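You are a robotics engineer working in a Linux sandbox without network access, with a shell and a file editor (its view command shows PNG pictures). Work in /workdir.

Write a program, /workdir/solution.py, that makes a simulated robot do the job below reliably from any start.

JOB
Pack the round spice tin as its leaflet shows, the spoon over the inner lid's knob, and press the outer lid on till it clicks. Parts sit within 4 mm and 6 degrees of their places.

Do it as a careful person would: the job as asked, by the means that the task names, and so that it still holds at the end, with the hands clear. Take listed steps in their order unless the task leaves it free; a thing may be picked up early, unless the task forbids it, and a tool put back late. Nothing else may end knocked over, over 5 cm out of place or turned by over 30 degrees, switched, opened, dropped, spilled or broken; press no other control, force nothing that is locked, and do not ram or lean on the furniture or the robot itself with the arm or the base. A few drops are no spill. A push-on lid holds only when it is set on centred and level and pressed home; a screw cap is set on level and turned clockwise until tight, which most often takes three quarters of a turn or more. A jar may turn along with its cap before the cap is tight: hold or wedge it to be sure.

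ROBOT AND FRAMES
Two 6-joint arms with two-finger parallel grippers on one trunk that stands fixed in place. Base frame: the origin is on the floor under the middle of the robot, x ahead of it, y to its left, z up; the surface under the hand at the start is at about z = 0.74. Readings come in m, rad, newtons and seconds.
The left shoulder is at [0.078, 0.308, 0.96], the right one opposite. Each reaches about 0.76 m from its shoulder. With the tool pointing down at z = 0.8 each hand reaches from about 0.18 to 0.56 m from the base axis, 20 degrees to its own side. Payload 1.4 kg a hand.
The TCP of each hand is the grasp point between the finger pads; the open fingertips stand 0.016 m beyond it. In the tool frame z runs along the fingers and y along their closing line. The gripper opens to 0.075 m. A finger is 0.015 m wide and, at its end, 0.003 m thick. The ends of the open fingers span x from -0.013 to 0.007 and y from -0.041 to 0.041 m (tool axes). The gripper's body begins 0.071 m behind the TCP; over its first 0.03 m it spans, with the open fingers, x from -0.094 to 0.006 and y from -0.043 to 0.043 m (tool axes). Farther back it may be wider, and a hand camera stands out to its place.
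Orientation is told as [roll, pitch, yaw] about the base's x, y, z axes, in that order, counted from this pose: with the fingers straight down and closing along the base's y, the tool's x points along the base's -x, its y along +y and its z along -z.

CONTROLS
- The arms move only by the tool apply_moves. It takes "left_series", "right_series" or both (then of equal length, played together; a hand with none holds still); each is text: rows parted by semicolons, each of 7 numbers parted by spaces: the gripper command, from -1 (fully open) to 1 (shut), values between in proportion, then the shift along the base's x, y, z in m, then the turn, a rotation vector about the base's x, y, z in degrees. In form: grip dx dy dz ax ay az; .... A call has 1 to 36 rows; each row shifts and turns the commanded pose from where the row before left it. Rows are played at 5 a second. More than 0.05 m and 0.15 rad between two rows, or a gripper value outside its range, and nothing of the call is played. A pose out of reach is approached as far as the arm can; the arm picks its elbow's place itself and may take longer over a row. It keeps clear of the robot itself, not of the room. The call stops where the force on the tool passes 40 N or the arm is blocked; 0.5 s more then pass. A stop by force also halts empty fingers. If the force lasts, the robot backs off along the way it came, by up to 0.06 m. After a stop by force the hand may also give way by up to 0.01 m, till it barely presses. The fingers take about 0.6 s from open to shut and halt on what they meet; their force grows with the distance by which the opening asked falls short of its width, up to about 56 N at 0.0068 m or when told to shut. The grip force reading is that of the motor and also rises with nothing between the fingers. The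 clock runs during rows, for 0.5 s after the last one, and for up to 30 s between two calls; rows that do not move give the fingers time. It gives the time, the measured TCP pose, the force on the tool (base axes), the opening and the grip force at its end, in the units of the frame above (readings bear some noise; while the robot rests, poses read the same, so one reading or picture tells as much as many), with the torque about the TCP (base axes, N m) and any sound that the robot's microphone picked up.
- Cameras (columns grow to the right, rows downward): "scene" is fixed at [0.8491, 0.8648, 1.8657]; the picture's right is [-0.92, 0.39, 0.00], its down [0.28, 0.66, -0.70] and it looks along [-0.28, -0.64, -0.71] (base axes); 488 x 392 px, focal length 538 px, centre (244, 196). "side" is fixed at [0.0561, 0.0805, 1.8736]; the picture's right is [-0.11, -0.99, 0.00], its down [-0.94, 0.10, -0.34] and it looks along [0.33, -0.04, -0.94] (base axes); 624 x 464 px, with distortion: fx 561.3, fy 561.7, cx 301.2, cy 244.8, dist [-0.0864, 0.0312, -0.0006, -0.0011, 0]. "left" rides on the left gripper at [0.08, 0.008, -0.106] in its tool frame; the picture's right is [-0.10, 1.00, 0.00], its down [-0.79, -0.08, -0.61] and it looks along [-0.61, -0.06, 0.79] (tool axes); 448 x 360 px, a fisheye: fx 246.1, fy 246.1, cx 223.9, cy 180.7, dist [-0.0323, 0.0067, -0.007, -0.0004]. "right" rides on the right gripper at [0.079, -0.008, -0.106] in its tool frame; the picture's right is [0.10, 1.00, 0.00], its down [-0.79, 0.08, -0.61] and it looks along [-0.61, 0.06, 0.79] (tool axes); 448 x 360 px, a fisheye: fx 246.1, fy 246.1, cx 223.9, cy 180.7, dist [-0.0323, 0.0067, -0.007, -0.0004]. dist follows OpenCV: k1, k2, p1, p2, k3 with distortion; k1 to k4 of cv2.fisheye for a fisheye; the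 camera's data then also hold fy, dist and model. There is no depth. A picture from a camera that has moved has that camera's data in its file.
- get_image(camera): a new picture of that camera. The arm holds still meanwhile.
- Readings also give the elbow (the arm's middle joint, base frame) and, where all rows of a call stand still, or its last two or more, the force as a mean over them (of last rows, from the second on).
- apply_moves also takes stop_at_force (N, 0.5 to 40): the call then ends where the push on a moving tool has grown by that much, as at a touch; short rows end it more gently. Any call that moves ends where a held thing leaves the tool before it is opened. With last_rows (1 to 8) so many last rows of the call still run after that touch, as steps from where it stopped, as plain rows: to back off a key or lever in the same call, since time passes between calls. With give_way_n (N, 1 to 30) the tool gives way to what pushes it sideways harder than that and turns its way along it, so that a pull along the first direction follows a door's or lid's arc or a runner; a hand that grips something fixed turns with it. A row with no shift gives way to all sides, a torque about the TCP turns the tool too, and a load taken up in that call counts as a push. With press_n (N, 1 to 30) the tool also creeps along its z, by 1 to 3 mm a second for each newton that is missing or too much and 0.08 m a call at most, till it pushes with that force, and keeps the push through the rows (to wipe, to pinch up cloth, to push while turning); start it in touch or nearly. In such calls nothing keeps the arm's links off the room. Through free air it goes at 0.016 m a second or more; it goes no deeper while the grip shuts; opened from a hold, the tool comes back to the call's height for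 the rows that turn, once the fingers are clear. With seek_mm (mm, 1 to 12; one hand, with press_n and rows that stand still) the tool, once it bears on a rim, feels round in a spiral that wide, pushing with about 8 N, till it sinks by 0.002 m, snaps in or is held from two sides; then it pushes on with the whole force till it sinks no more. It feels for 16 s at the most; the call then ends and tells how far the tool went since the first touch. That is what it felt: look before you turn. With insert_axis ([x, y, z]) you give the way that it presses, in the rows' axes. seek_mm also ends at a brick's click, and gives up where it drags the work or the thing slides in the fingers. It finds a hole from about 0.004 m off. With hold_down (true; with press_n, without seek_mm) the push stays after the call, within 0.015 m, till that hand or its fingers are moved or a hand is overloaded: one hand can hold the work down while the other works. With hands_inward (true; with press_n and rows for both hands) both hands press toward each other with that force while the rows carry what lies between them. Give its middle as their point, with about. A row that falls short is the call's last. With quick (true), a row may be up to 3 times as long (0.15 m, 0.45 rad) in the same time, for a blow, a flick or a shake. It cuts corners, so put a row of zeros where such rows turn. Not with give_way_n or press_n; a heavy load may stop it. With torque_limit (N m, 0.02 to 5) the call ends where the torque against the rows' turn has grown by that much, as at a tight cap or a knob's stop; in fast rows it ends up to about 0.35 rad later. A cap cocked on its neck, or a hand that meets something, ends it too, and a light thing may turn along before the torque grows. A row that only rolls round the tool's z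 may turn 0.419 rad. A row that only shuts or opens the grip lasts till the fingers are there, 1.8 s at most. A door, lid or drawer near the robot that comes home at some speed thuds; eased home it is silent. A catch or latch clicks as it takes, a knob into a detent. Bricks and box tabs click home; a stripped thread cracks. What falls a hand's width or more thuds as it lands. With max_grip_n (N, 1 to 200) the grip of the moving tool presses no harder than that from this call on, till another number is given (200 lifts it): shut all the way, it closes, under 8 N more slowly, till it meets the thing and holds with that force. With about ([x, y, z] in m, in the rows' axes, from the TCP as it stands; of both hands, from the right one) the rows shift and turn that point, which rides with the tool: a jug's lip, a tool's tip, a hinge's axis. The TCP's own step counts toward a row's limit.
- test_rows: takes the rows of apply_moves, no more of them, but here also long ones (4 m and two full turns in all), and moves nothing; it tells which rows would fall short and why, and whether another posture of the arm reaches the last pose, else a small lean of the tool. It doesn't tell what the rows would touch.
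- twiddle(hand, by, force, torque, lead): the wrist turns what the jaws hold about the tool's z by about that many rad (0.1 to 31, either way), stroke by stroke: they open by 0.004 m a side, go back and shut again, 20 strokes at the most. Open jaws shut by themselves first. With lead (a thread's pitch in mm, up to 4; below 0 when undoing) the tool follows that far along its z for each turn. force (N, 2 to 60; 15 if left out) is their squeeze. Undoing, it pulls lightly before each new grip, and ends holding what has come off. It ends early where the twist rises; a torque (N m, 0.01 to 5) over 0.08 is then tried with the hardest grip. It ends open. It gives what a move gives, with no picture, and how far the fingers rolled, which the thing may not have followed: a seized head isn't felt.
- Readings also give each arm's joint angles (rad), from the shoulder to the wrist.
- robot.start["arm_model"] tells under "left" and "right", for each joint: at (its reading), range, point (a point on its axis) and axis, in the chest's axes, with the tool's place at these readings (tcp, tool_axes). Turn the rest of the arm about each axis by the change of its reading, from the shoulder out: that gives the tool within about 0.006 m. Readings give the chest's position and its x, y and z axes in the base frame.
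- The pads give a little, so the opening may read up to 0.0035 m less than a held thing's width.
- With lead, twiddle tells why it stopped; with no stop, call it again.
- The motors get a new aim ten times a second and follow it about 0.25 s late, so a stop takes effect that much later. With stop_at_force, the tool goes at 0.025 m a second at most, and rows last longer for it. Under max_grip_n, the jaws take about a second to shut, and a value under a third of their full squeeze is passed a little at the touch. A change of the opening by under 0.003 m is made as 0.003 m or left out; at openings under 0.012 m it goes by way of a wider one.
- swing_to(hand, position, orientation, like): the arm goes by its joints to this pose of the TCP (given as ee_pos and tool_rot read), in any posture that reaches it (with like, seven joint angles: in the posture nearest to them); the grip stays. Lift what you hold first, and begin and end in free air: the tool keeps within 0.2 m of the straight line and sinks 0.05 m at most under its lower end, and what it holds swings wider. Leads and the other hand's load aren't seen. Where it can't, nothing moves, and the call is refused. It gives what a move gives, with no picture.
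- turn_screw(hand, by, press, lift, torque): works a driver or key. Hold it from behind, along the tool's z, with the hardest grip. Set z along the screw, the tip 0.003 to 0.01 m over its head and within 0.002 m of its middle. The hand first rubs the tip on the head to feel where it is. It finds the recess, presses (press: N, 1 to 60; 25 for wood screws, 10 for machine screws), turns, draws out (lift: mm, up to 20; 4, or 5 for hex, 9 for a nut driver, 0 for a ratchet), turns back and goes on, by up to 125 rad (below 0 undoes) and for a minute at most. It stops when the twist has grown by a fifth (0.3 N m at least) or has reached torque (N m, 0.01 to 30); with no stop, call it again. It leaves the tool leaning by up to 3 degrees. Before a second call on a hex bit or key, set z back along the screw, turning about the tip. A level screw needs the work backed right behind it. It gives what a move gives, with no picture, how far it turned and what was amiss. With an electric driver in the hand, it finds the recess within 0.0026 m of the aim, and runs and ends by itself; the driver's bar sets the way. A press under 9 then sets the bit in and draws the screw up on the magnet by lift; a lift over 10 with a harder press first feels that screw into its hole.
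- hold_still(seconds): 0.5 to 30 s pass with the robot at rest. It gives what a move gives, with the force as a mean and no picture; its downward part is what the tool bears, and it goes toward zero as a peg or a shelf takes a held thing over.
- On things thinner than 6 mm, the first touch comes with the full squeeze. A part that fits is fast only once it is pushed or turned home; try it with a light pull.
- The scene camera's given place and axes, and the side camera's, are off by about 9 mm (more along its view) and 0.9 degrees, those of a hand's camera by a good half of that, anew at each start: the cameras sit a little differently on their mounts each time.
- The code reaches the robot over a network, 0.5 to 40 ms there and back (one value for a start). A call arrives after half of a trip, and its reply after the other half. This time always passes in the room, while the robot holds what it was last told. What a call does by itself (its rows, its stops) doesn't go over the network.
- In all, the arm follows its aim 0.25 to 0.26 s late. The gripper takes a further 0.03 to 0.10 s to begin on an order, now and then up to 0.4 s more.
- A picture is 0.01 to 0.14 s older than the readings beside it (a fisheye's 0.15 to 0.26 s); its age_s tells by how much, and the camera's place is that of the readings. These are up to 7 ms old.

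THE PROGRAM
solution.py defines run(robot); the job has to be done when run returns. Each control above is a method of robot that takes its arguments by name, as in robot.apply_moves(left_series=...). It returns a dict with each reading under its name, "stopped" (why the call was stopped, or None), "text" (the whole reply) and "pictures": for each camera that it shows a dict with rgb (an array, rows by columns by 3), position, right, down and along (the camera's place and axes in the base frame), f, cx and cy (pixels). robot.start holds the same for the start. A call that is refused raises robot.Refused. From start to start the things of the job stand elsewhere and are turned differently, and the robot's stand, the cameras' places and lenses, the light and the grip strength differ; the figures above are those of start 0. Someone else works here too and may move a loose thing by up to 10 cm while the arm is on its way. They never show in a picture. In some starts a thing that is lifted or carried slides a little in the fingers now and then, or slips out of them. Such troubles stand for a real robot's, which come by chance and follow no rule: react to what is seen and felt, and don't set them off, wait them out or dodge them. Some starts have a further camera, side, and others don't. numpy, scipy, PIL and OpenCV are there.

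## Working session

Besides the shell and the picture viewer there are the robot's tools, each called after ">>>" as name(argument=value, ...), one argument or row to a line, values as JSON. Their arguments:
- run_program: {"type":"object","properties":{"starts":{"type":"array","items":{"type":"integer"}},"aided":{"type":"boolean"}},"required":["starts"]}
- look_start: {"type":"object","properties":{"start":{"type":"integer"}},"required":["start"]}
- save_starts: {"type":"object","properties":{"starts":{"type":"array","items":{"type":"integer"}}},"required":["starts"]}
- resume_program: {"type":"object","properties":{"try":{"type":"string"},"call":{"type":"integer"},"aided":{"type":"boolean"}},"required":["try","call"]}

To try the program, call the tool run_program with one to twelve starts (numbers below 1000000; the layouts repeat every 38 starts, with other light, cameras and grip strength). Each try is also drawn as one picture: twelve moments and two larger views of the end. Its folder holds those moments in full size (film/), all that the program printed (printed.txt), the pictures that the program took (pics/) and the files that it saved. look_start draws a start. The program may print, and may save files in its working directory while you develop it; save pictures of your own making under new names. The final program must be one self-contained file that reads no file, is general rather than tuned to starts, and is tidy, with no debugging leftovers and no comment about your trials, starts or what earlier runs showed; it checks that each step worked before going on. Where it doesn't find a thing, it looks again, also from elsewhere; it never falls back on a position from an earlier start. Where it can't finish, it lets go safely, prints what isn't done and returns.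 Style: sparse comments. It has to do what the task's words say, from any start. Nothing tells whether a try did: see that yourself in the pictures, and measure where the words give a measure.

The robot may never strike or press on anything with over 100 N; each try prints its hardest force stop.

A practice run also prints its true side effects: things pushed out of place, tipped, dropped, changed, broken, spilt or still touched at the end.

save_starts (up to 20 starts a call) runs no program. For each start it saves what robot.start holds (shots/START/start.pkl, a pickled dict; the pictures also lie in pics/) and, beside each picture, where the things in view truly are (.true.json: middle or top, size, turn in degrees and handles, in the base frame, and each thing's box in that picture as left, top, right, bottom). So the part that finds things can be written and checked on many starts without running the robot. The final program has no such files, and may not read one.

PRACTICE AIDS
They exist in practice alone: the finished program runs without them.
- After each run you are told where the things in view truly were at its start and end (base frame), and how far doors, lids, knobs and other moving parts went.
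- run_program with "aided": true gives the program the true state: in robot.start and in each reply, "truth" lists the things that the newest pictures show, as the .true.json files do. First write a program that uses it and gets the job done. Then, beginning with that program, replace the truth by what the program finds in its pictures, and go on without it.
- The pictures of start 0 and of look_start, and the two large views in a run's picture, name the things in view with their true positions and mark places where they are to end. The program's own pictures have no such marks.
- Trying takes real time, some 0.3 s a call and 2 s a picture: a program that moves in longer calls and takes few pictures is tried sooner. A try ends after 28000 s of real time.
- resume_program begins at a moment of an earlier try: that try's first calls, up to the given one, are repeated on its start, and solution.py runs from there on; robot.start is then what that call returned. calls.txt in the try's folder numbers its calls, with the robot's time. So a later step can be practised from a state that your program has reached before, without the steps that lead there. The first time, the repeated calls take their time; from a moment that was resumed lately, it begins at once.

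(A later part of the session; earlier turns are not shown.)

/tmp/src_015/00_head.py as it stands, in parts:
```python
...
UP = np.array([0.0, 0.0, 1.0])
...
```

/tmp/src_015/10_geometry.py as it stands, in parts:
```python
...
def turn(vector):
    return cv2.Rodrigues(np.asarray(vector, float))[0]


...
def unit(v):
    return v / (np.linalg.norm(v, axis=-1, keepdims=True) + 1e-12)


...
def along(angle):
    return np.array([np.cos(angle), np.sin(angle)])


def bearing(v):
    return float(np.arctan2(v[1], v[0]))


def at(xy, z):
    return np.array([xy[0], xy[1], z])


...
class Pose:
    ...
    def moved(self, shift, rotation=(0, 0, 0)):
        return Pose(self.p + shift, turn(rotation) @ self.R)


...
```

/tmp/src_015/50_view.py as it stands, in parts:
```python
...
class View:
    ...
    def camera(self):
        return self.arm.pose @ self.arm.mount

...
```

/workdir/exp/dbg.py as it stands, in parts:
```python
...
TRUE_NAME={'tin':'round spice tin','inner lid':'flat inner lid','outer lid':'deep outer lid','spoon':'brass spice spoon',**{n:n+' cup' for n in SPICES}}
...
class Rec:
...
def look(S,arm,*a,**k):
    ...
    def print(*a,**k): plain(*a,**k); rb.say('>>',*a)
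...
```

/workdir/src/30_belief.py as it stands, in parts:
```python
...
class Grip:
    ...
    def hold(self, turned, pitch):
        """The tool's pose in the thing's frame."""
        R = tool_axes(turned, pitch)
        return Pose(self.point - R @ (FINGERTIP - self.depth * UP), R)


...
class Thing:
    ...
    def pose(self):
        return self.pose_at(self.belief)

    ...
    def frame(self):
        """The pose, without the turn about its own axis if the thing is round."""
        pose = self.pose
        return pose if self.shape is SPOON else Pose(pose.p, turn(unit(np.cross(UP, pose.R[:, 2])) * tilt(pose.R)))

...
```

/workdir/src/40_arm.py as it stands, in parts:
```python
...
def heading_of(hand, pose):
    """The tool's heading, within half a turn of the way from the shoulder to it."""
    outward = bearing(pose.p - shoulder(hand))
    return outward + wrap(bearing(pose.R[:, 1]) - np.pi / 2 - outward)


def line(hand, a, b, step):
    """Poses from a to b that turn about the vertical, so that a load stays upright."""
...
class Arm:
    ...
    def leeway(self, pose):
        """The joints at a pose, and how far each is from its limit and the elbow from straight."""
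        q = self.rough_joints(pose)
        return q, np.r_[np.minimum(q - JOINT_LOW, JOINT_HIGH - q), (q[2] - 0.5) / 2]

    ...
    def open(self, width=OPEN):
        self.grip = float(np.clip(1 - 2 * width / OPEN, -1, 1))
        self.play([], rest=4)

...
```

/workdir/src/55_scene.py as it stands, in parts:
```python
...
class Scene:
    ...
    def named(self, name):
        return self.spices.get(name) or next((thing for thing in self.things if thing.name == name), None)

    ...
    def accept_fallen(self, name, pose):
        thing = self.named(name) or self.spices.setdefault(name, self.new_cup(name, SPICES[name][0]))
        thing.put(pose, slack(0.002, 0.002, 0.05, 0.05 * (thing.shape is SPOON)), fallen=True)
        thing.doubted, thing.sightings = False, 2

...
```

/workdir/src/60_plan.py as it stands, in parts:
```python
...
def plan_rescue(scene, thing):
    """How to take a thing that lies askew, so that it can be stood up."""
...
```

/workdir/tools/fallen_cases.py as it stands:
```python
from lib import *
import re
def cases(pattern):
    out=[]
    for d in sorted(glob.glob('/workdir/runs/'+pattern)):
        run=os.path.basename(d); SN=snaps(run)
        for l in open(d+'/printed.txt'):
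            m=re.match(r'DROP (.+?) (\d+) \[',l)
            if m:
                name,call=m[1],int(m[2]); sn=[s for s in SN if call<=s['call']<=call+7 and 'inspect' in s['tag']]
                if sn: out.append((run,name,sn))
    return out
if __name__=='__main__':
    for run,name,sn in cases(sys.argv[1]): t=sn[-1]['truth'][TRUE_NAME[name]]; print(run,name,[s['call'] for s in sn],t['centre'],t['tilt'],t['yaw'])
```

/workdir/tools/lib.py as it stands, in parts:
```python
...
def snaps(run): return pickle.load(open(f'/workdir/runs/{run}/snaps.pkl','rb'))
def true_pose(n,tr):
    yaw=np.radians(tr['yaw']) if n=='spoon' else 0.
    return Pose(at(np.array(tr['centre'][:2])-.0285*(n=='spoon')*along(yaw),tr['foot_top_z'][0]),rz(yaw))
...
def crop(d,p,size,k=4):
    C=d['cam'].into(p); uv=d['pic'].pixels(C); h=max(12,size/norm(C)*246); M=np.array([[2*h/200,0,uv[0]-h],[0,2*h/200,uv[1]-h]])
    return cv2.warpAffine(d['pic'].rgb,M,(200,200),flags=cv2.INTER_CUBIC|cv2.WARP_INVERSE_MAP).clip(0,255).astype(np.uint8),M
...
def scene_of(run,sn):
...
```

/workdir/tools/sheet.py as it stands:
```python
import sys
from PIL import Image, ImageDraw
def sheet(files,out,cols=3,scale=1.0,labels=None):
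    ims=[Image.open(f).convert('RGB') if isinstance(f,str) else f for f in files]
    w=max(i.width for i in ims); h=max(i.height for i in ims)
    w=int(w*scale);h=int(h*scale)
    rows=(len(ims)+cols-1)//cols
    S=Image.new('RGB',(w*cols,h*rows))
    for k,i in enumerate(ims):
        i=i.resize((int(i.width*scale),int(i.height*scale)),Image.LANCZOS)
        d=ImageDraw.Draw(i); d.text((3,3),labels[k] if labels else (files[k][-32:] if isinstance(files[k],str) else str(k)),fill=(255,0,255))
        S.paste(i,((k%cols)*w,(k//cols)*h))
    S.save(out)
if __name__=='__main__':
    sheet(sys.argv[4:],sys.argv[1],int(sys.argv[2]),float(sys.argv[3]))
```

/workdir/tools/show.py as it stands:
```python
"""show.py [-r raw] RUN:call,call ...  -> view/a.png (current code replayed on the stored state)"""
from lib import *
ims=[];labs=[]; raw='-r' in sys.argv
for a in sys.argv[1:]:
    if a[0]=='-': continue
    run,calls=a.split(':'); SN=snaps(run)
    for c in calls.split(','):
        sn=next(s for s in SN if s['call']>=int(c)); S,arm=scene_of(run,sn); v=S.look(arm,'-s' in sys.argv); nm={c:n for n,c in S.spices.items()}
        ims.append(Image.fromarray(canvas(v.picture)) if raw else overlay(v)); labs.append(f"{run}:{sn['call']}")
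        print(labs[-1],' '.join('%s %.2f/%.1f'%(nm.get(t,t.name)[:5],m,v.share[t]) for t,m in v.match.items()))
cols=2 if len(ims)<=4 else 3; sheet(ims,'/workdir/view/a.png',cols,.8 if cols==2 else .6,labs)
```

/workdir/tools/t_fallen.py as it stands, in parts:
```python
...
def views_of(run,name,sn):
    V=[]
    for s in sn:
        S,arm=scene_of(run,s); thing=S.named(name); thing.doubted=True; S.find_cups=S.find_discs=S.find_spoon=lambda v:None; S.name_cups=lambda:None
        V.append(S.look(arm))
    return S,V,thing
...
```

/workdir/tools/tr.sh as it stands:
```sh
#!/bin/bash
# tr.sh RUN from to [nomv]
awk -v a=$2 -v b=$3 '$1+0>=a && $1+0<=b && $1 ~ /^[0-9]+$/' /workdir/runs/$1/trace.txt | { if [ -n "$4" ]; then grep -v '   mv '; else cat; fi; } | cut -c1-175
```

```bash
cd /workdir && for s in 3 6 7 18; do echo == $s; grep -B3 'no longer where' runs/016_start$s/trace.txt | grep -v '   mv ' | cut -c1-170; done; echo; tools/tr.sh 016_start19 195 296 nomv | cut -c1-150
```

```text
== 3
 28 r check<take<topple      coria est[-265.1 206.0   0.0] m0.73/-1.00 err[ -0.1   0.0   0.0] t0 F[ -0.5  -1.0   1.0] w75.0 0.2s 
 30 r check<take<topple      coria est[-265.1 206.0   0.0] m0.42/-1.00 err[ -0.1   0.0   0.0] t0 F[  0.1   0.3   0.5] w75.0 1.2s ?chill:0.36 ?coria:0.42 ?fenug:0.42
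 30 >> trouble ('coriander',) it is no longer where it was
--
 35 l check<take<topple      turme est[-190.6 -146.0   0.0] m1.00/0.90 err[  0.4   0.0   0.0] t0 F[ -0.8   1.0  -0.2] w75.0 0.2s 
 37 l check<take<topple      turme est[-190.6 -146.0   0.0] m0.33/0.65 err[  0.4   0.0   0.0] t0 F[ -0.7   0.3   1.4] w75.0 0.4s ?turme:0.33
 37 >> trouble ('turmeric',) it is no longer where it was
--
 88 r check<take<fetch       salt  est[-160.1  46.3   0.6] m0.90/1.00 err[ -0.1  -0.7   0.6] t0 F[ -0.5  -1.6   0.5] w75.0 0.3s 
 90 r check<take<fetch       salt  est[-210.4 -150.0   0.5] m-1.00/0.98 err[-50.4 -197.0   0.5] t0 F[  0.3   0.1   0.4] w75.0 0.2s 
 90 >> salt: it is no longer where it was
 90 PLAN salt right cost 1.8 pitch 20 turned 32 yaw 28 x 0.000 spot None
 93 r check<take<fetch       salt  est[-160.2  46.3   0.6] m0.94/0.93 err[ -0.2  -0.7   0.6] t0 F[  0.7   0.5  -1.4] w75.0 0.8s 
 93 >> salt: it is no longer where it was
== 6
 24 r check<take<topple      chill est[ 49.9 338.9   0.1] m1.00/-1.00 err[ -1.1  -1.1   0.1] t0 F[ -1.4  -2.3   0.3] w75.0 0.1s 
 26 r check<take<topple      chill est[ 49.9 338.9   0.1] m0.21/-1.00 err[ -1.1  -1.1   0.1] t0 F[ -0.5  -1.0   1.0] w75.0 1.1s ?fenug:0.19 ?chill:0.21 ?coria:0.39
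 26 >> trouble ('chilli',) it is no longer where it was
== 7
 22 l check<take<topple      cumin est[-27.2 279.1   0.2] m1.00/0.60 err[ -0.2   0.1   0.2] t0 F[  0.6   0.1   0.3] w74.9 0.3s 
 24 l check<take<topple      cumin est[-27.2 279.1   0.2] m0.38/0.43 err[ -0.2   0.1   0.2] t0 F[  0.3  -0.9  -0.1] w74.9 1.3s ?tin:0.43 ?fenug:0.25 ?cumin:0.38 ?chill:0.
 24 >> trouble ('cumin',) it is no longer where it was
== 18
117 l check<take<topple      turme est[ 88.4 317.2   0.2] m1.00/0.74 err[ -0.6   0.2   0.2](old) t0 F[ -1.0   0.4   0.8] w74.8 0.1s 
119 l check<take<topple      turme est[ 88.4 317.2   0.3] m0.38/0.24 err[ -0.6   0.2   0.3](old) t0 F[  0.2   0.5   0.9] w74.8 1.0s ?tin:0.24 ?turme:0.38
119 >> trouble ('turmeric',) it is no longer where it was
--
124 PLAN salt right cost 0.5 pitch 15 turned -8 yaw 23 x 0.000 spot None
127 r check<take<fetch       salt  est[ 78.2 -156.9   0.4] m0.44/0.98 err[  1.2   0.1   7.4](old) t87 F[ -1.3  -0.1   0.0] w75.1 0.7s ?salt:0.44
127 >> salt: it is no longer where it was

195 r set_down<rescue        chill est[-204.8 376.3  48.4] m0.67/-1.00 tilt1.0 err[  0.2   2.3   1.4] t2 F[  0.3  -0.4   1.2] w53.8 0.2s 
197 r land<set_down          chill est[-205.6 377.0   1.3] m0.67/-1.00 tilt0.8 err[  1.4   3.0   1.3] t1 F[  0.4  -0.8   0.4] w53.8 0.9s ?peppe:0.35 ?
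201 r release<set_down<rescu chill est[-206.7 378.5   0.2] m0.96/-1.00 err[  0.3   1.5   0.2] t0 F[  0.5   0.9  -1.1] w71.7 0.2s 
201 >>   up 1 [0.273, 0.125, 0.761] tilt 0
201 PLAN salt right cost 2.0 pitch 20 turned 35 yaw 7 x 0.000 spot None
204 r check<take<fetch       salt  est[-35.7 334.0   0.3] m0.92/-1.00 err[  0.3   1.0   0.3] t0 F[ -2.4  -1.9   0.6] w74.6 0.2s 
206 r check<take<fetch       salt  est[-35.8 334.0   0.3] m0.94/-1.00 err[  0.2   1.0   0.3] t0 F[ -0.7  -0.8   0.4] w74.6 0.2s 
211 r take<fetch             salt  est[-37.1 331.7  69.7] m0.91/-1.00 tilt1.1 err[ -0.1   0.7   0.7] t1 F[  0.5   0.4  -1.6] w54.7 0.2s 
213 r                        salt  est[ -7.4  -0.7  63.0] m0.97/0.81 tilt0.3 err[ -0.4   0.3   0.0] t1 F[ -0.1   0.7   0.0] w54.4 0.3s 
218 r align<pass_edge        salt  est[ -2.1   0.8  57.9] m1.00/0.76 tilt0.2 err[ -1.1   0.8   0.9] t1 F[  0.2   0.9  -0.4] w54.4 0.3s 
220 r align<pass_edge        salt  est[ -0.5   1.0  59.4] m1.00/0.82 tilt0.1 err[ -0.5   1.0   0.4] t1 F[ -2.0  -0.7  -1.3] w54.4 0.3s 
224 r align<pass_edge        salt  est[ -0.2   0.8  51.5] m0.97/0.76 tilt0.3 err[ -1.2   0.8   0.5] t1 F[ -0.8   0.8  -1.7] w54.4 0.2s 
227 r land                   salt  est[ -1.6  -0.1   7.2] m0.97/0.62 tilt0.3 err[ -0.6   0.9   0.2] t0 F[  0.6   0.0   0.1] w54.4 0.2s 
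231 r release                salt  est[  0.1   0.2   4.4] m0.85/0.83 err[  0.1   1.2   0.4] t0 F[  0.4  -0.3  -0.1] w60.5 0.2s 
231 PLAN fenugreek right cost 2.7 pitch 8 turned 28 yaw 79 x 0.000 spot None
234 r check<take<fetch       fenug est[-47.4 237.8   0.4] m1.00/1.00 err[ -0.4   0.8   0.4] t0 F[ -2.0  -2.0   0.6] w74.9 0.2s 
236 r check<take<fetch       fenug est[-47.4 237.8   0.4] m1.00/1.00 err[ -0.4   0.8   0.4] t0 F[ -0.2  -0.5   1.0] w74.9 0.2s 
243 r take<fetch             fenug est[-48.2 236.8  73.7] m0.88/1.00 tilt1.0 err[ -0.2   0.8   2.7] t0 F[  0.5   0.6  -1.2] w54.1 0.7s ?cumin:0.31
245 r                        fenug est[ -5.9 -55.4  65.8] m0.59/0.95 tilt0.5 err[ -0.9  -0.4   2.8] t2 F[  0.5  -0.2  -0.2] w54.1 0.3s 
247 r align<pass_edge        fenug est[ -2.8 -55.3  60.3] m0.69/0.91 tilt0.7 err[ -0.8  -0.3   3.3] t2 F[ -1.8  -0.8  -0.3] w54.1 0.3s 
251 r align<pass_edge        fenug est[ -3.8 -57.3  50.5] m0.66/0.94 tilt0.1 err[ -0.8  -0.3   2.5] t1 F[ -2.3   0.1  -1.3] w54.1 0.3s 
254 r land                   fenug est[ -4.7 -59.2   5.7] m0.76/0.91 tilt2.3 err[  0.3  -1.2   1.7] t1 F[  0.3  -0.5  -0.2] w54.1 0.5s 
258 r release                fenug est[ -3.1 -56.8   4.5] m0.91/0.91 err[ -1.1   0.2   0.5] t0 F[  0.5   0.1  -0.9] w60.2 0.3s 
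258 PLAN chilli right cost 2.6 pitch 15 turned 74 yaw 14 x 0.000 spot None
261 r check<take<fetch       chill est[-207.3 378.0   0.5] m0.92/-1.00 err[ -0.3   1.0   0.5] t0 F[ -0.9  -2.1  -0.1] w74.9 0.4s 
263 r check<take<fetch       chill est[-207.3 378.0   0.5] m0.90/-1.00 err[ -0.3   1.0   0.5] t0 F[  0.4   0.0   0.5] w74.9 0.4s 
270 r take<fetch             chill est[-207.4 378.3  70.6] m0.88/-1.00 tilt0.5 err[ -0.4   0.3   1.6] t0 F[  0.3   0.4  -1.0] w54.7 0.5s 
274 >> DROP chilli 275 [0.52, -0.208, 0.765] tilt 0
276 r inspect<search_near<lo chill est[ 38.9  45.1   0.6] m0.97/0.87 err[ -1.1   1.1  -3.4] t0 F[  2.0  -0.1   0.2] w74.6 0.5s 
278 r inspect<search_near<lo chill est[ 39.5  44.4   0.6] m0.96/0.87 err[ -0.5   0.4  -3.4] t0 F[  2.1   1.1  -0.5] w74.6 0.4s 
278 >>   up 0 [0.52, -0.208, 0.765] tilt 0
278 PLAN chilli right cost 5.0 pitch 15 turned 52 yaw 14 x 0.000 spot None
281 r check<take<fetch       chill est[ 40.8  46.6   0.6] m0.98/0.82 err[  0.8   2.6  -3.4] t0 F[ -2.7   0.2   0.8] w61.8 0.6s 
283 r check<take<fetch       chill est[ 40.8  46.6   0.6] m0.65/0.73 err[  0.8   2.6  -3.4] t0 F[  0.9   0.1   1.3] w61.8 0.2s 
288 r take<fetch             chill est[ 35.8  46.3  72.8] m0.59/0.72 tilt0.4 err[  0.8   1.3  -1.2] t1 F[  0.3   0.2  -0.7] w54.7 0.3s 
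292 >> DROP chilli 293 [0.531, -0.281, 0.765] tilt 0
294 r inspect<search_near<lo chill est[ 50.7 -27.5   0.7] m0.80/0.90 err[ -0.3   1.5  -3.3] t0 F[  2.0  -0.5   0.5] w74.6 0.9s 
296 r inspect<search_near<lo chill est[ 50.7 -28.2   0.7] m0.94/0.78 err[ -0.3   0.8  -3.3] t0 F[ -1.8   0.6   0.6] w74.6 0.4s 
296 >>   up 0 [0.531, -0.281, 0.765] tilt 0
296 >> ERR inn 250.3 out 206.9 spo 197.8 sal 6.0 fen 62.9 chi 64.9 tur 454.9 pep 285.5 cor 225.0 cum 187.1 spoonyaw 120.2 z 0 0 0
296 >> tin moved 74 nudges 0 calls 297 pics 96 t 743 cpu 151
```

```bash
cd /workdir/tools && export OMP_NUM_THREADS=1 OPENBLAS_NUM_THREADS=1; cat > t_ends.py <<'E'
from t_fallen import *
def finals(pattern):
    for d in sorted(glob.glob('/workdir/runs/'+pattern)):
        run=os.path.basename(d); SN=snaps(run)
        for l in open(d+'/printed.txt'):
            m=re.search(r'fallen (.+?) (\d+) n3 (\S+) tilt (\d+) dir (\S+)',l)
            if m and int(m[4])>70: yield run,m[1],[s for s in SN if s['call']<int(m[2])][-3:],float(m[5])
if __name__=='__main__':
    ims=[];labs=[]; out=[]
    for run,name,sn,d in finals('016*'):
        t=sn[-1]['truth'][TRUE_NAME[name]]
        if t['tilt']<80: continue
        S,V,thing=views_of(run,name,sn); off=S.tin.pose.p-true_pose('tin',sn[-1]['truth'][TRUE_NAME['tin']]).p; mid=t['centre']+off
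        for v in V[:2]:
            im,_=crop(dict(cam=v.camera,pic=v.picture),mid,.05); ims.append(Image.fromarray(im)); labs.append('%s %s %.0f %.0f'%(run[9:],name[:4],np.degrees(bearing(v.camera.p-mid)),np.degrees(np.arccos(unit(v.camera.p-mid)[2]))))
        print(run,name,d)
    sheet(ims,'/workdir/view/a.png',6,1,labs)
E
python3 t_ends.py
```

```text
016_start18 coriander 177.0
016_start18 salt -113.0
016_start19 pepper -151.0
016_start19 cumin -45.0
016_start19 chilli -61.0
016_start20 chilli 98.0
016_start20 chilli 123.0
016_start3 pepper 24.0
016_start3 fenugreek -172.0
016_start6 turmeric -37.0
016_start7 pepper -40.0
016_start7 salt -162.0
```

View /workdir/view/a.png

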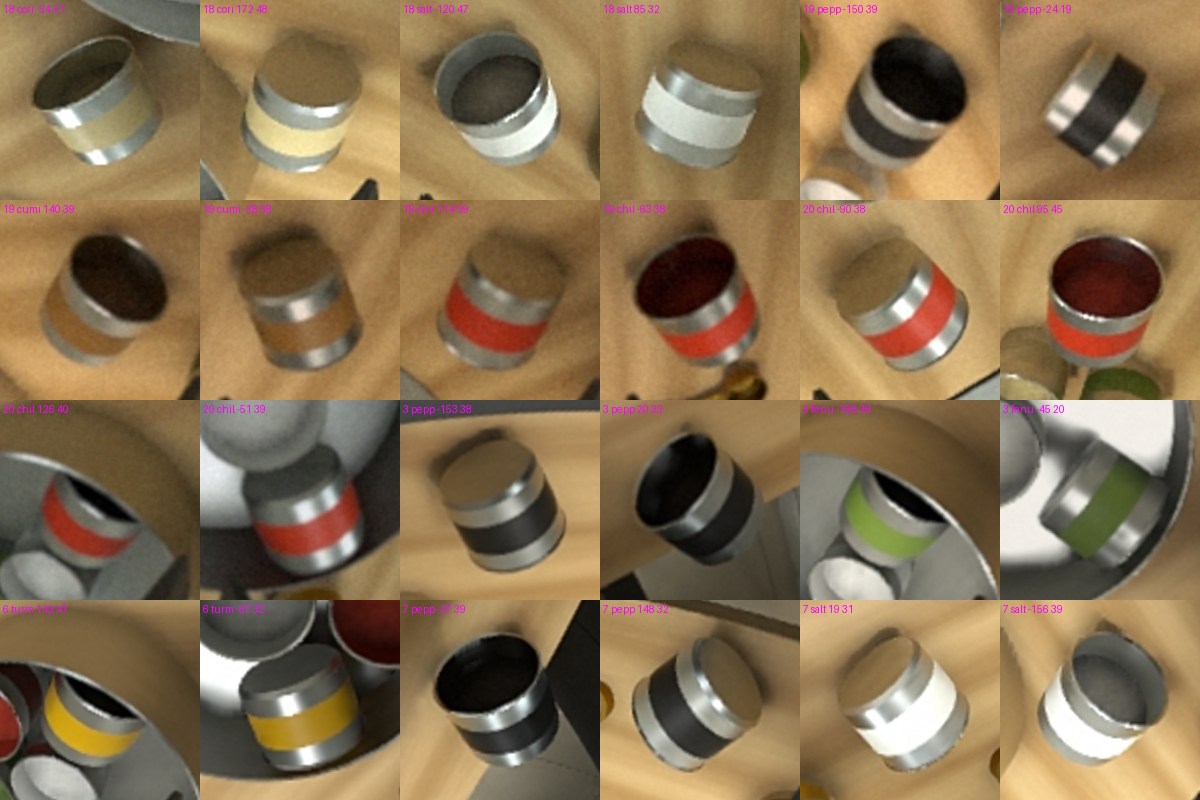

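```bash
cd /workdir/tools && export OMP_NUM_THREADS=1 OPENBLAS_NUM_THREADS=1; ./tr.sh 016_start3 84 94 nomv;  ./tr.sh 016_start18 36 44 nomv; ./tr.sh 016_start7 324 330 nomv;  ./tr.sh 016_start20 225 230 nomv; python3 show.py 016_start3:30,37,90 016_start6:26 016_start18:38,40 016_start7:326,328 016_start20:229
```

```text
 85 r release<set_down<rescu peppe est[-150.7 -48.0   0.5] m1.00/0.80 err[  0.3   0.0   0.5] t0 F[  0.0  -1.0  -1.5] w71.1 0.4s 
 85 >>   up 1 [0.393, -0.086, 0.761] tilt 0
 85 PLAN salt right cost 2.0 pitch 20 turned 53 yaw 28 x 0.000 spot None
 88 r check<take<fetch       salt  est[-160.1  46.3   0.6] m0.90/1.00 err[ -0.1  -0.7   0.6] t0 F[ -0.5  -1.6   0.5] w75.0 0.3s 
 90 r check<take<fetch       salt  est[-210.4 -150.0   0.5] m-1.00/0.98 err[-50.4 -197.0   0.5] t0 F[  0.3   0.1   0.4] w75.0 0.2s 
 90 >> salt: it is no longer where it was
 90 PLAN salt right cost 1.8 pitch 20 turned 32 yaw 28 x 0.000 spot None
 93 r check<take<fetch       salt  est[-160.2  46.3   0.6] m0.94/0.93 err[ -0.2  -0.7   0.6] t0 F[  0.7   0.5  -1.4] w75.0 0.8s 
 93 >> salt: it is no longer where it was
 93 PLAN salt right cost 2.0 pitch 20 turned 53 yaw 28 x 0.000 spot None
 36 >> DROP salt 37 [0.546, -0.28, 0.767] tilt 87
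 39 r inspect<search_near<lo salt  est[ 86.4 -125.9   0.1] m0.38/1.00 err[  9.4  31.1   7.1] t87 F[  3.2   1.5   1.1] w75.1 0.8s ?salt:0.38
 41 r inspect<search_near<lo salt  est[ 86.2 -125.9   0.1] m0.35/0.84 err[  9.2  31.1   7.1] t87 F[ -2.5  -0.2   0.4] w75.1 0.9s ?salt:0.35
 43 r inspect<search_near<lo salt  est[ 78.4 -156.9   0.1] m0.69/1.00 err[  1.4   0.1   7.1] t87 F[ -0.2  -0.2  -0.8] w75.1 1.0s 
324 >> DROP pepper 325 [0.457, -0.154, 0.803] tilt 45
326 r inspect<search_near<lo peppe est[-47.3 -32.9   0.5] m0.67/0.88 err[ -4.3  11.1 -19.5] t45 F[  2.0   1.5  -0.3] w74.9 0.9s ?chill:0.21
328 r inspect<search_near<lo peppe est[-55.4 -46.6   0.5] m0.61/0.83 err[-12.4  -2.6 -19.5] t45 F[ -0.2   0.4   0.2] w74.9 0.9s 
328 >>   up 0 [0.457, -0.154, 0.803] tilt 45
328 >> ERR inn 274.2 out 264.2 spo 219.5 sal 0.0 fen 18.7 chi 21.3 tur 21.0 pep 93.6 cor 235.9 cum 289.1 spoonyaw -123.6 z 0 0 0
328 >> tin moved 0 nudges 0 calls 329 pics 111 t 740 cpu 132
225 >> DROP chilli 226 [0.452, -0.226, 0.807] tilt 0
227 r inspect<search_near<lo chill est[ -6.6 -29.2   1.0] m0.50/0.69 err[  2.4   0.8 -45.0] t0 F[  1.4   0.7   0.1] w75.1 0.7s ?fenug:0.42
229 r inspect<search_near<lo chill est[ 10.2 -31.2   1.0] m0.87/0.88 err[ 19.2  -1.2 -45.0] t0 F[  0.9   0.2   0.5] w75.1 0.8s ?fenug:0.38
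229 >>   up 0 [0.452, -0.226, 0.807] tilt 0
229 >> ERR inn 298.0 out 225.7 spo 175.5 sal 1.0 fen 14.0 chi 33.0 tur 137.6 pep 226.3 cor 220.1 cum 419.7 spoonyaw 130.1 z 0 0 0
229 >> tin moved 1 nudges 0 calls 230 pics 73 t 574 cpu 96
016_start3:30 spoon 0.82/1.0 chill 0.36/0.7 cumin 0.60/1.0 coria 0.42/1.0 fenug 0.42/1.0
016_start3:37 tin 0.65/0.6 inner 0.85/1.0 outer 0.57/0.9 turme 0.33/1.0
016_start3:90 tin 0.98/0.4 spoon 0.77/1.0 peppe 0.87/0.9 cup 3 0.94/1.0 chill 1.00/0.5 coria 0.69/1.0 fenug 1.00/1.0
016_start6:26 fenug 0.19/1.0 chill 0.21/1.0 coria 0.39/0.5
016_start18:39 tin 1.00/0.3 inner 1.00/0.9 outer 0.85/0.3 peppe 1.00/1.0 salt 0.38/1.0
016_start18:41 tin 0.84/0.3 inner 1.00/0.9 outer 0.98/0.7 salt 0.35/1.0
016_start7:326 tin 0.88/0.9 inner 1.00/0.6 spoon 0.87/0.1 turme 0.96/1.0 fenug 0.83/1.0 cumin 0.75/0.3 peppe 0.67/0.9 chill 0.21/1.0 coria 0.65/1.0 salt 0.96/1.0
016_start7:328 tin 0.83/0.9 inner 0.99/0.5 spoon 0.86/0.1 turme 0.90/1.0 fenug 0.83/1.0 peppe 0.61/0.0 chill 0.60/0.9 coria 0.77/1.0 salt 0.56/1.0
016_start20:229 tin 0.88/0.8 outer 0.83/0.3 spoon 0.94/1.0 turme 0.60/0.4 fenug 0.38/1.0 peppe 0.93/0.3 salt 0.62/0.8 chill 0.87/0.7
```

View /workdir/view/a.png

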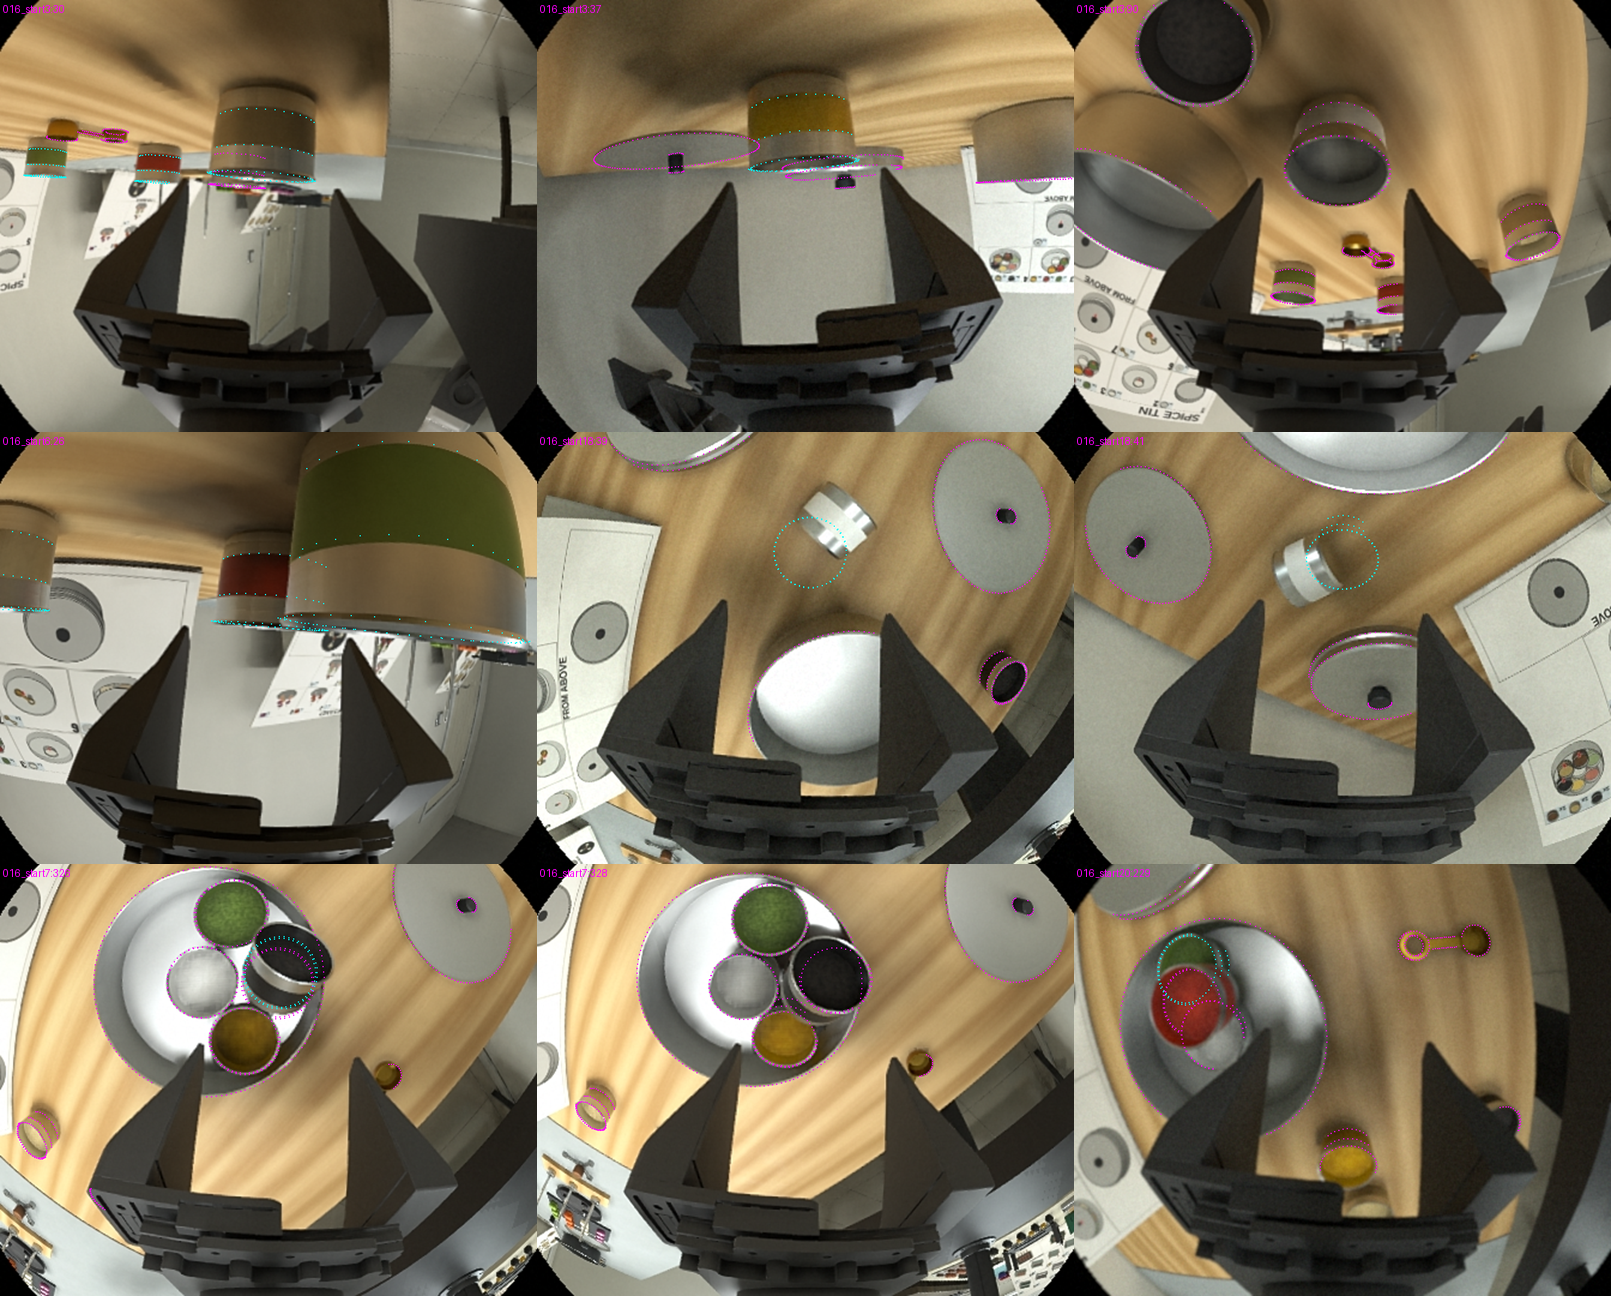

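```bash
cd /workdir/tools && export OMP_NUM_THREADS=1 OPENBLAS_NUM_THREADS=1; cat > /tmp/a.py <<'E'
from lib import *
seen=set()
for s in snaps('016_start3'):
    for d in s['things']:
        if d['key'] not in seen and d['rest'] and d['key'].startswith('cup'): seen.add(d['key']); print(s['call'],s['tag'],d['key'],d['name'],d['rest'][0],[c for c,w in d['colours']])
    if s['call'] in (88,90,93): print(s['call'],[(d['key'],d['name'],d['sightings'],d['doubted'],np.average([c for c,w in d['colours']],0,[w for c,w in d['colours']])) for d in s['things'] if d['key'] in('cup 3','cup 8','cup 9','cup 10') ])
run='016_start20'; SN=snaps(run); sn=[s for s in SN if s['call']>=88][0]; S,arm=scene_of(run,sn); print(sn['call'],sn['tag']); v=S.look(arm)
S.accept_fallen('chilli',Pose([0.407,0.12,0.767],turn(np.radians(91)*at(along(np.radians(188)),0)))@Pose([0,0,-.021])); t=S.named('chilli'); c=plan_rescue(S,t); print(c.cost,c.pitch,c.turned)
goal=(t.frame@c.grip.hold(c.turned,c.pitch)).moved(.07*UP); a=c.arm
for p in line(a.hand,a.pose,goal,.02): print(a.leeway(p)[0],a.leeway(p)[1].min().round(2),np.degrees(heading_of(a.hand,p)).round())
E
python3 /tmp/a.py 2>&1 || (cp /tmp/a.py t_a.py; python3 t_a.py)
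```

```text
Traceback (most recent call last):
  File "/tmp/a.py", line 1, in <module>
    from lib import *
ModuleNotFoundError: No module named 'lib'
5 survey<main cup 1 pepper [ 0.27 -0.    0.74] [array([-1.09, -0.4 , -0.14], dtype=float32), array([-1.12, -0.4 , -0.15], dtype=float32)]
5 survey<main cup 2 turmeric [ 0.35 -0.18  0.74] [array([-0.44,  1.15,  0.97], dtype=float32), array([-0.46,  1.15,  0.97], dtype=float32)]
5 survey<main cup 3 salt [0.38 0.01 0.74] [array([ 0.26, -0.48, -0.12], dtype=float32), array([ 0.25, -0.48, -0.12], dtype=float32)]
16 survey<main cup 4 chilli [0.46 0.28 0.74] [array([-0.67,  0.77, -0.89], dtype=float32)]
16 survey<main cup 5 cumin [0.35 0.28 0.74] [array([-0.65,  0.2 , -0.03], dtype=float32), array([-0.63,  0.2 , -0.02], dtype=float32)]
16 survey<main cup 6 coriander [0.28 0.16 0.74] [array([-0.07, -0.03,  0.08], dtype=float32), array([-0.06, -0.04,  0.08], dtype=float32)]
16 survey<main cup 7 fenugreek [0.54 0.18 0.74] [array([-0.41, -0.1 ,  0.64], dtype=float32)]
85 release<set_down<rescu cup 8 cup 8 [ 0.33 -0.19  0.74] [array([ 0.16, -0.45, -0.11], dtype=float32)]
88 [('cup 3', 'salt', 21, False, array([ 0.26, -0.5 , -0.13])), ('cup 8', 'cup 8', 2, False, array([ 0.16, -0.45, -0.11]))]
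90 [('cup 3', 'salt', 22, False, array([ 0.1 , -0.5 , -0.13])), ('cup 8', 'cup 8', 2, False, array([ 0.16, -0.45, -0.11]))]
93 [('cup 3', 'cup 3', 23, False, array([-0.1 , -0.49, -0.11])), ('cup 8', 'salt', 2, False, array([ 0.16, -0.45, -0.11]))]
89 inspect<search_near<lo
6.585034195605631 0.8726646259971648 1.7104226669544431
[ 0.73  0.77  1.26  1.28  1.82 -0.96] 0.26 -100.0
[ 0.72  0.82  1.17  1.35  1.81 -0.85] 0.19 -92.0
[ 0.7   0.88  1.07  1.42  1.8  -0.73] 0.12 -85.0
[ 0.68  0.94  0.97  1.49  1.78 -0.62] 0.04 -78.0
[ 0.66  1.01  0.86  1.57  1.76 -0.52] -0.03 -70.0
[ 0.63  1.07  0.75  1.65  1.74 -0.42] -0.11 -63.0
[ 0.61  1.15  0.62  1.73  1.71 -0.32] -0.2 -56.0
[ 0.58  1.23  0.46  1.83  1.68 -0.22] -0.29 -49.0
[ 0.55  1.35  0.24  1.96  1.64 -0.13] -0.42 -41.0
[ 0.52  1.36  0.24  1.97  1.6  -0.04] -0.43 -34.0
[0.49 1.36 0.24 1.98 1.56 0.05] -0.44 -27.0
[0.46 1.37 0.24 1.99 1.52 0.14] -0.45 -19.0
[0.42 1.37 0.24 1.99 1.48 0.22] -0.45 -12.0
[0.39 1.38 0.24 1.99 1.43 0.3 ] -0.45 -5.0
[0.36 1.35 0.31 1.95 1.38 0.39] -0.41 3.0
[0.32 1.23 0.56 1.82 1.33 0.47] -0.28 10.0
[0.29 1.16 0.71 1.73 1.29 0.55] -0.19 17.0
[0.26 1.09 0.85 1.64 1.24 0.64] -0.11 25.0
[0.23 1.03 0.98 1.55 1.19 0.73] -0.02 32.0
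[0.2  0.97 1.11 1.46 1.14 0.82] 0.07 39.0
[0.17 0.9  1.24 1.36 1.09 0.92] 0.17 47.0
[0.14 0.84 1.36 1.26 1.04 1.02] 0.28 54.0
[0.11 0.77 1.49 1.14 1.   1.13] 0.39 61.0
[0.09 0.71 1.62 1.02 0.96 1.25] 0.52 69.0
[0.07 0.64 1.75 0.88 0.92 1.38] 0.62 76.0
[0.06 0.57 1.88 0.74 0.9  1.52] 0.54 83.0
[0.05 0.51 2.01 0.58 0.88 1.68] 0.38 91.0
[0.04 0.44 2.13 0.4  0.88 1.84] 0.22 98.0
```

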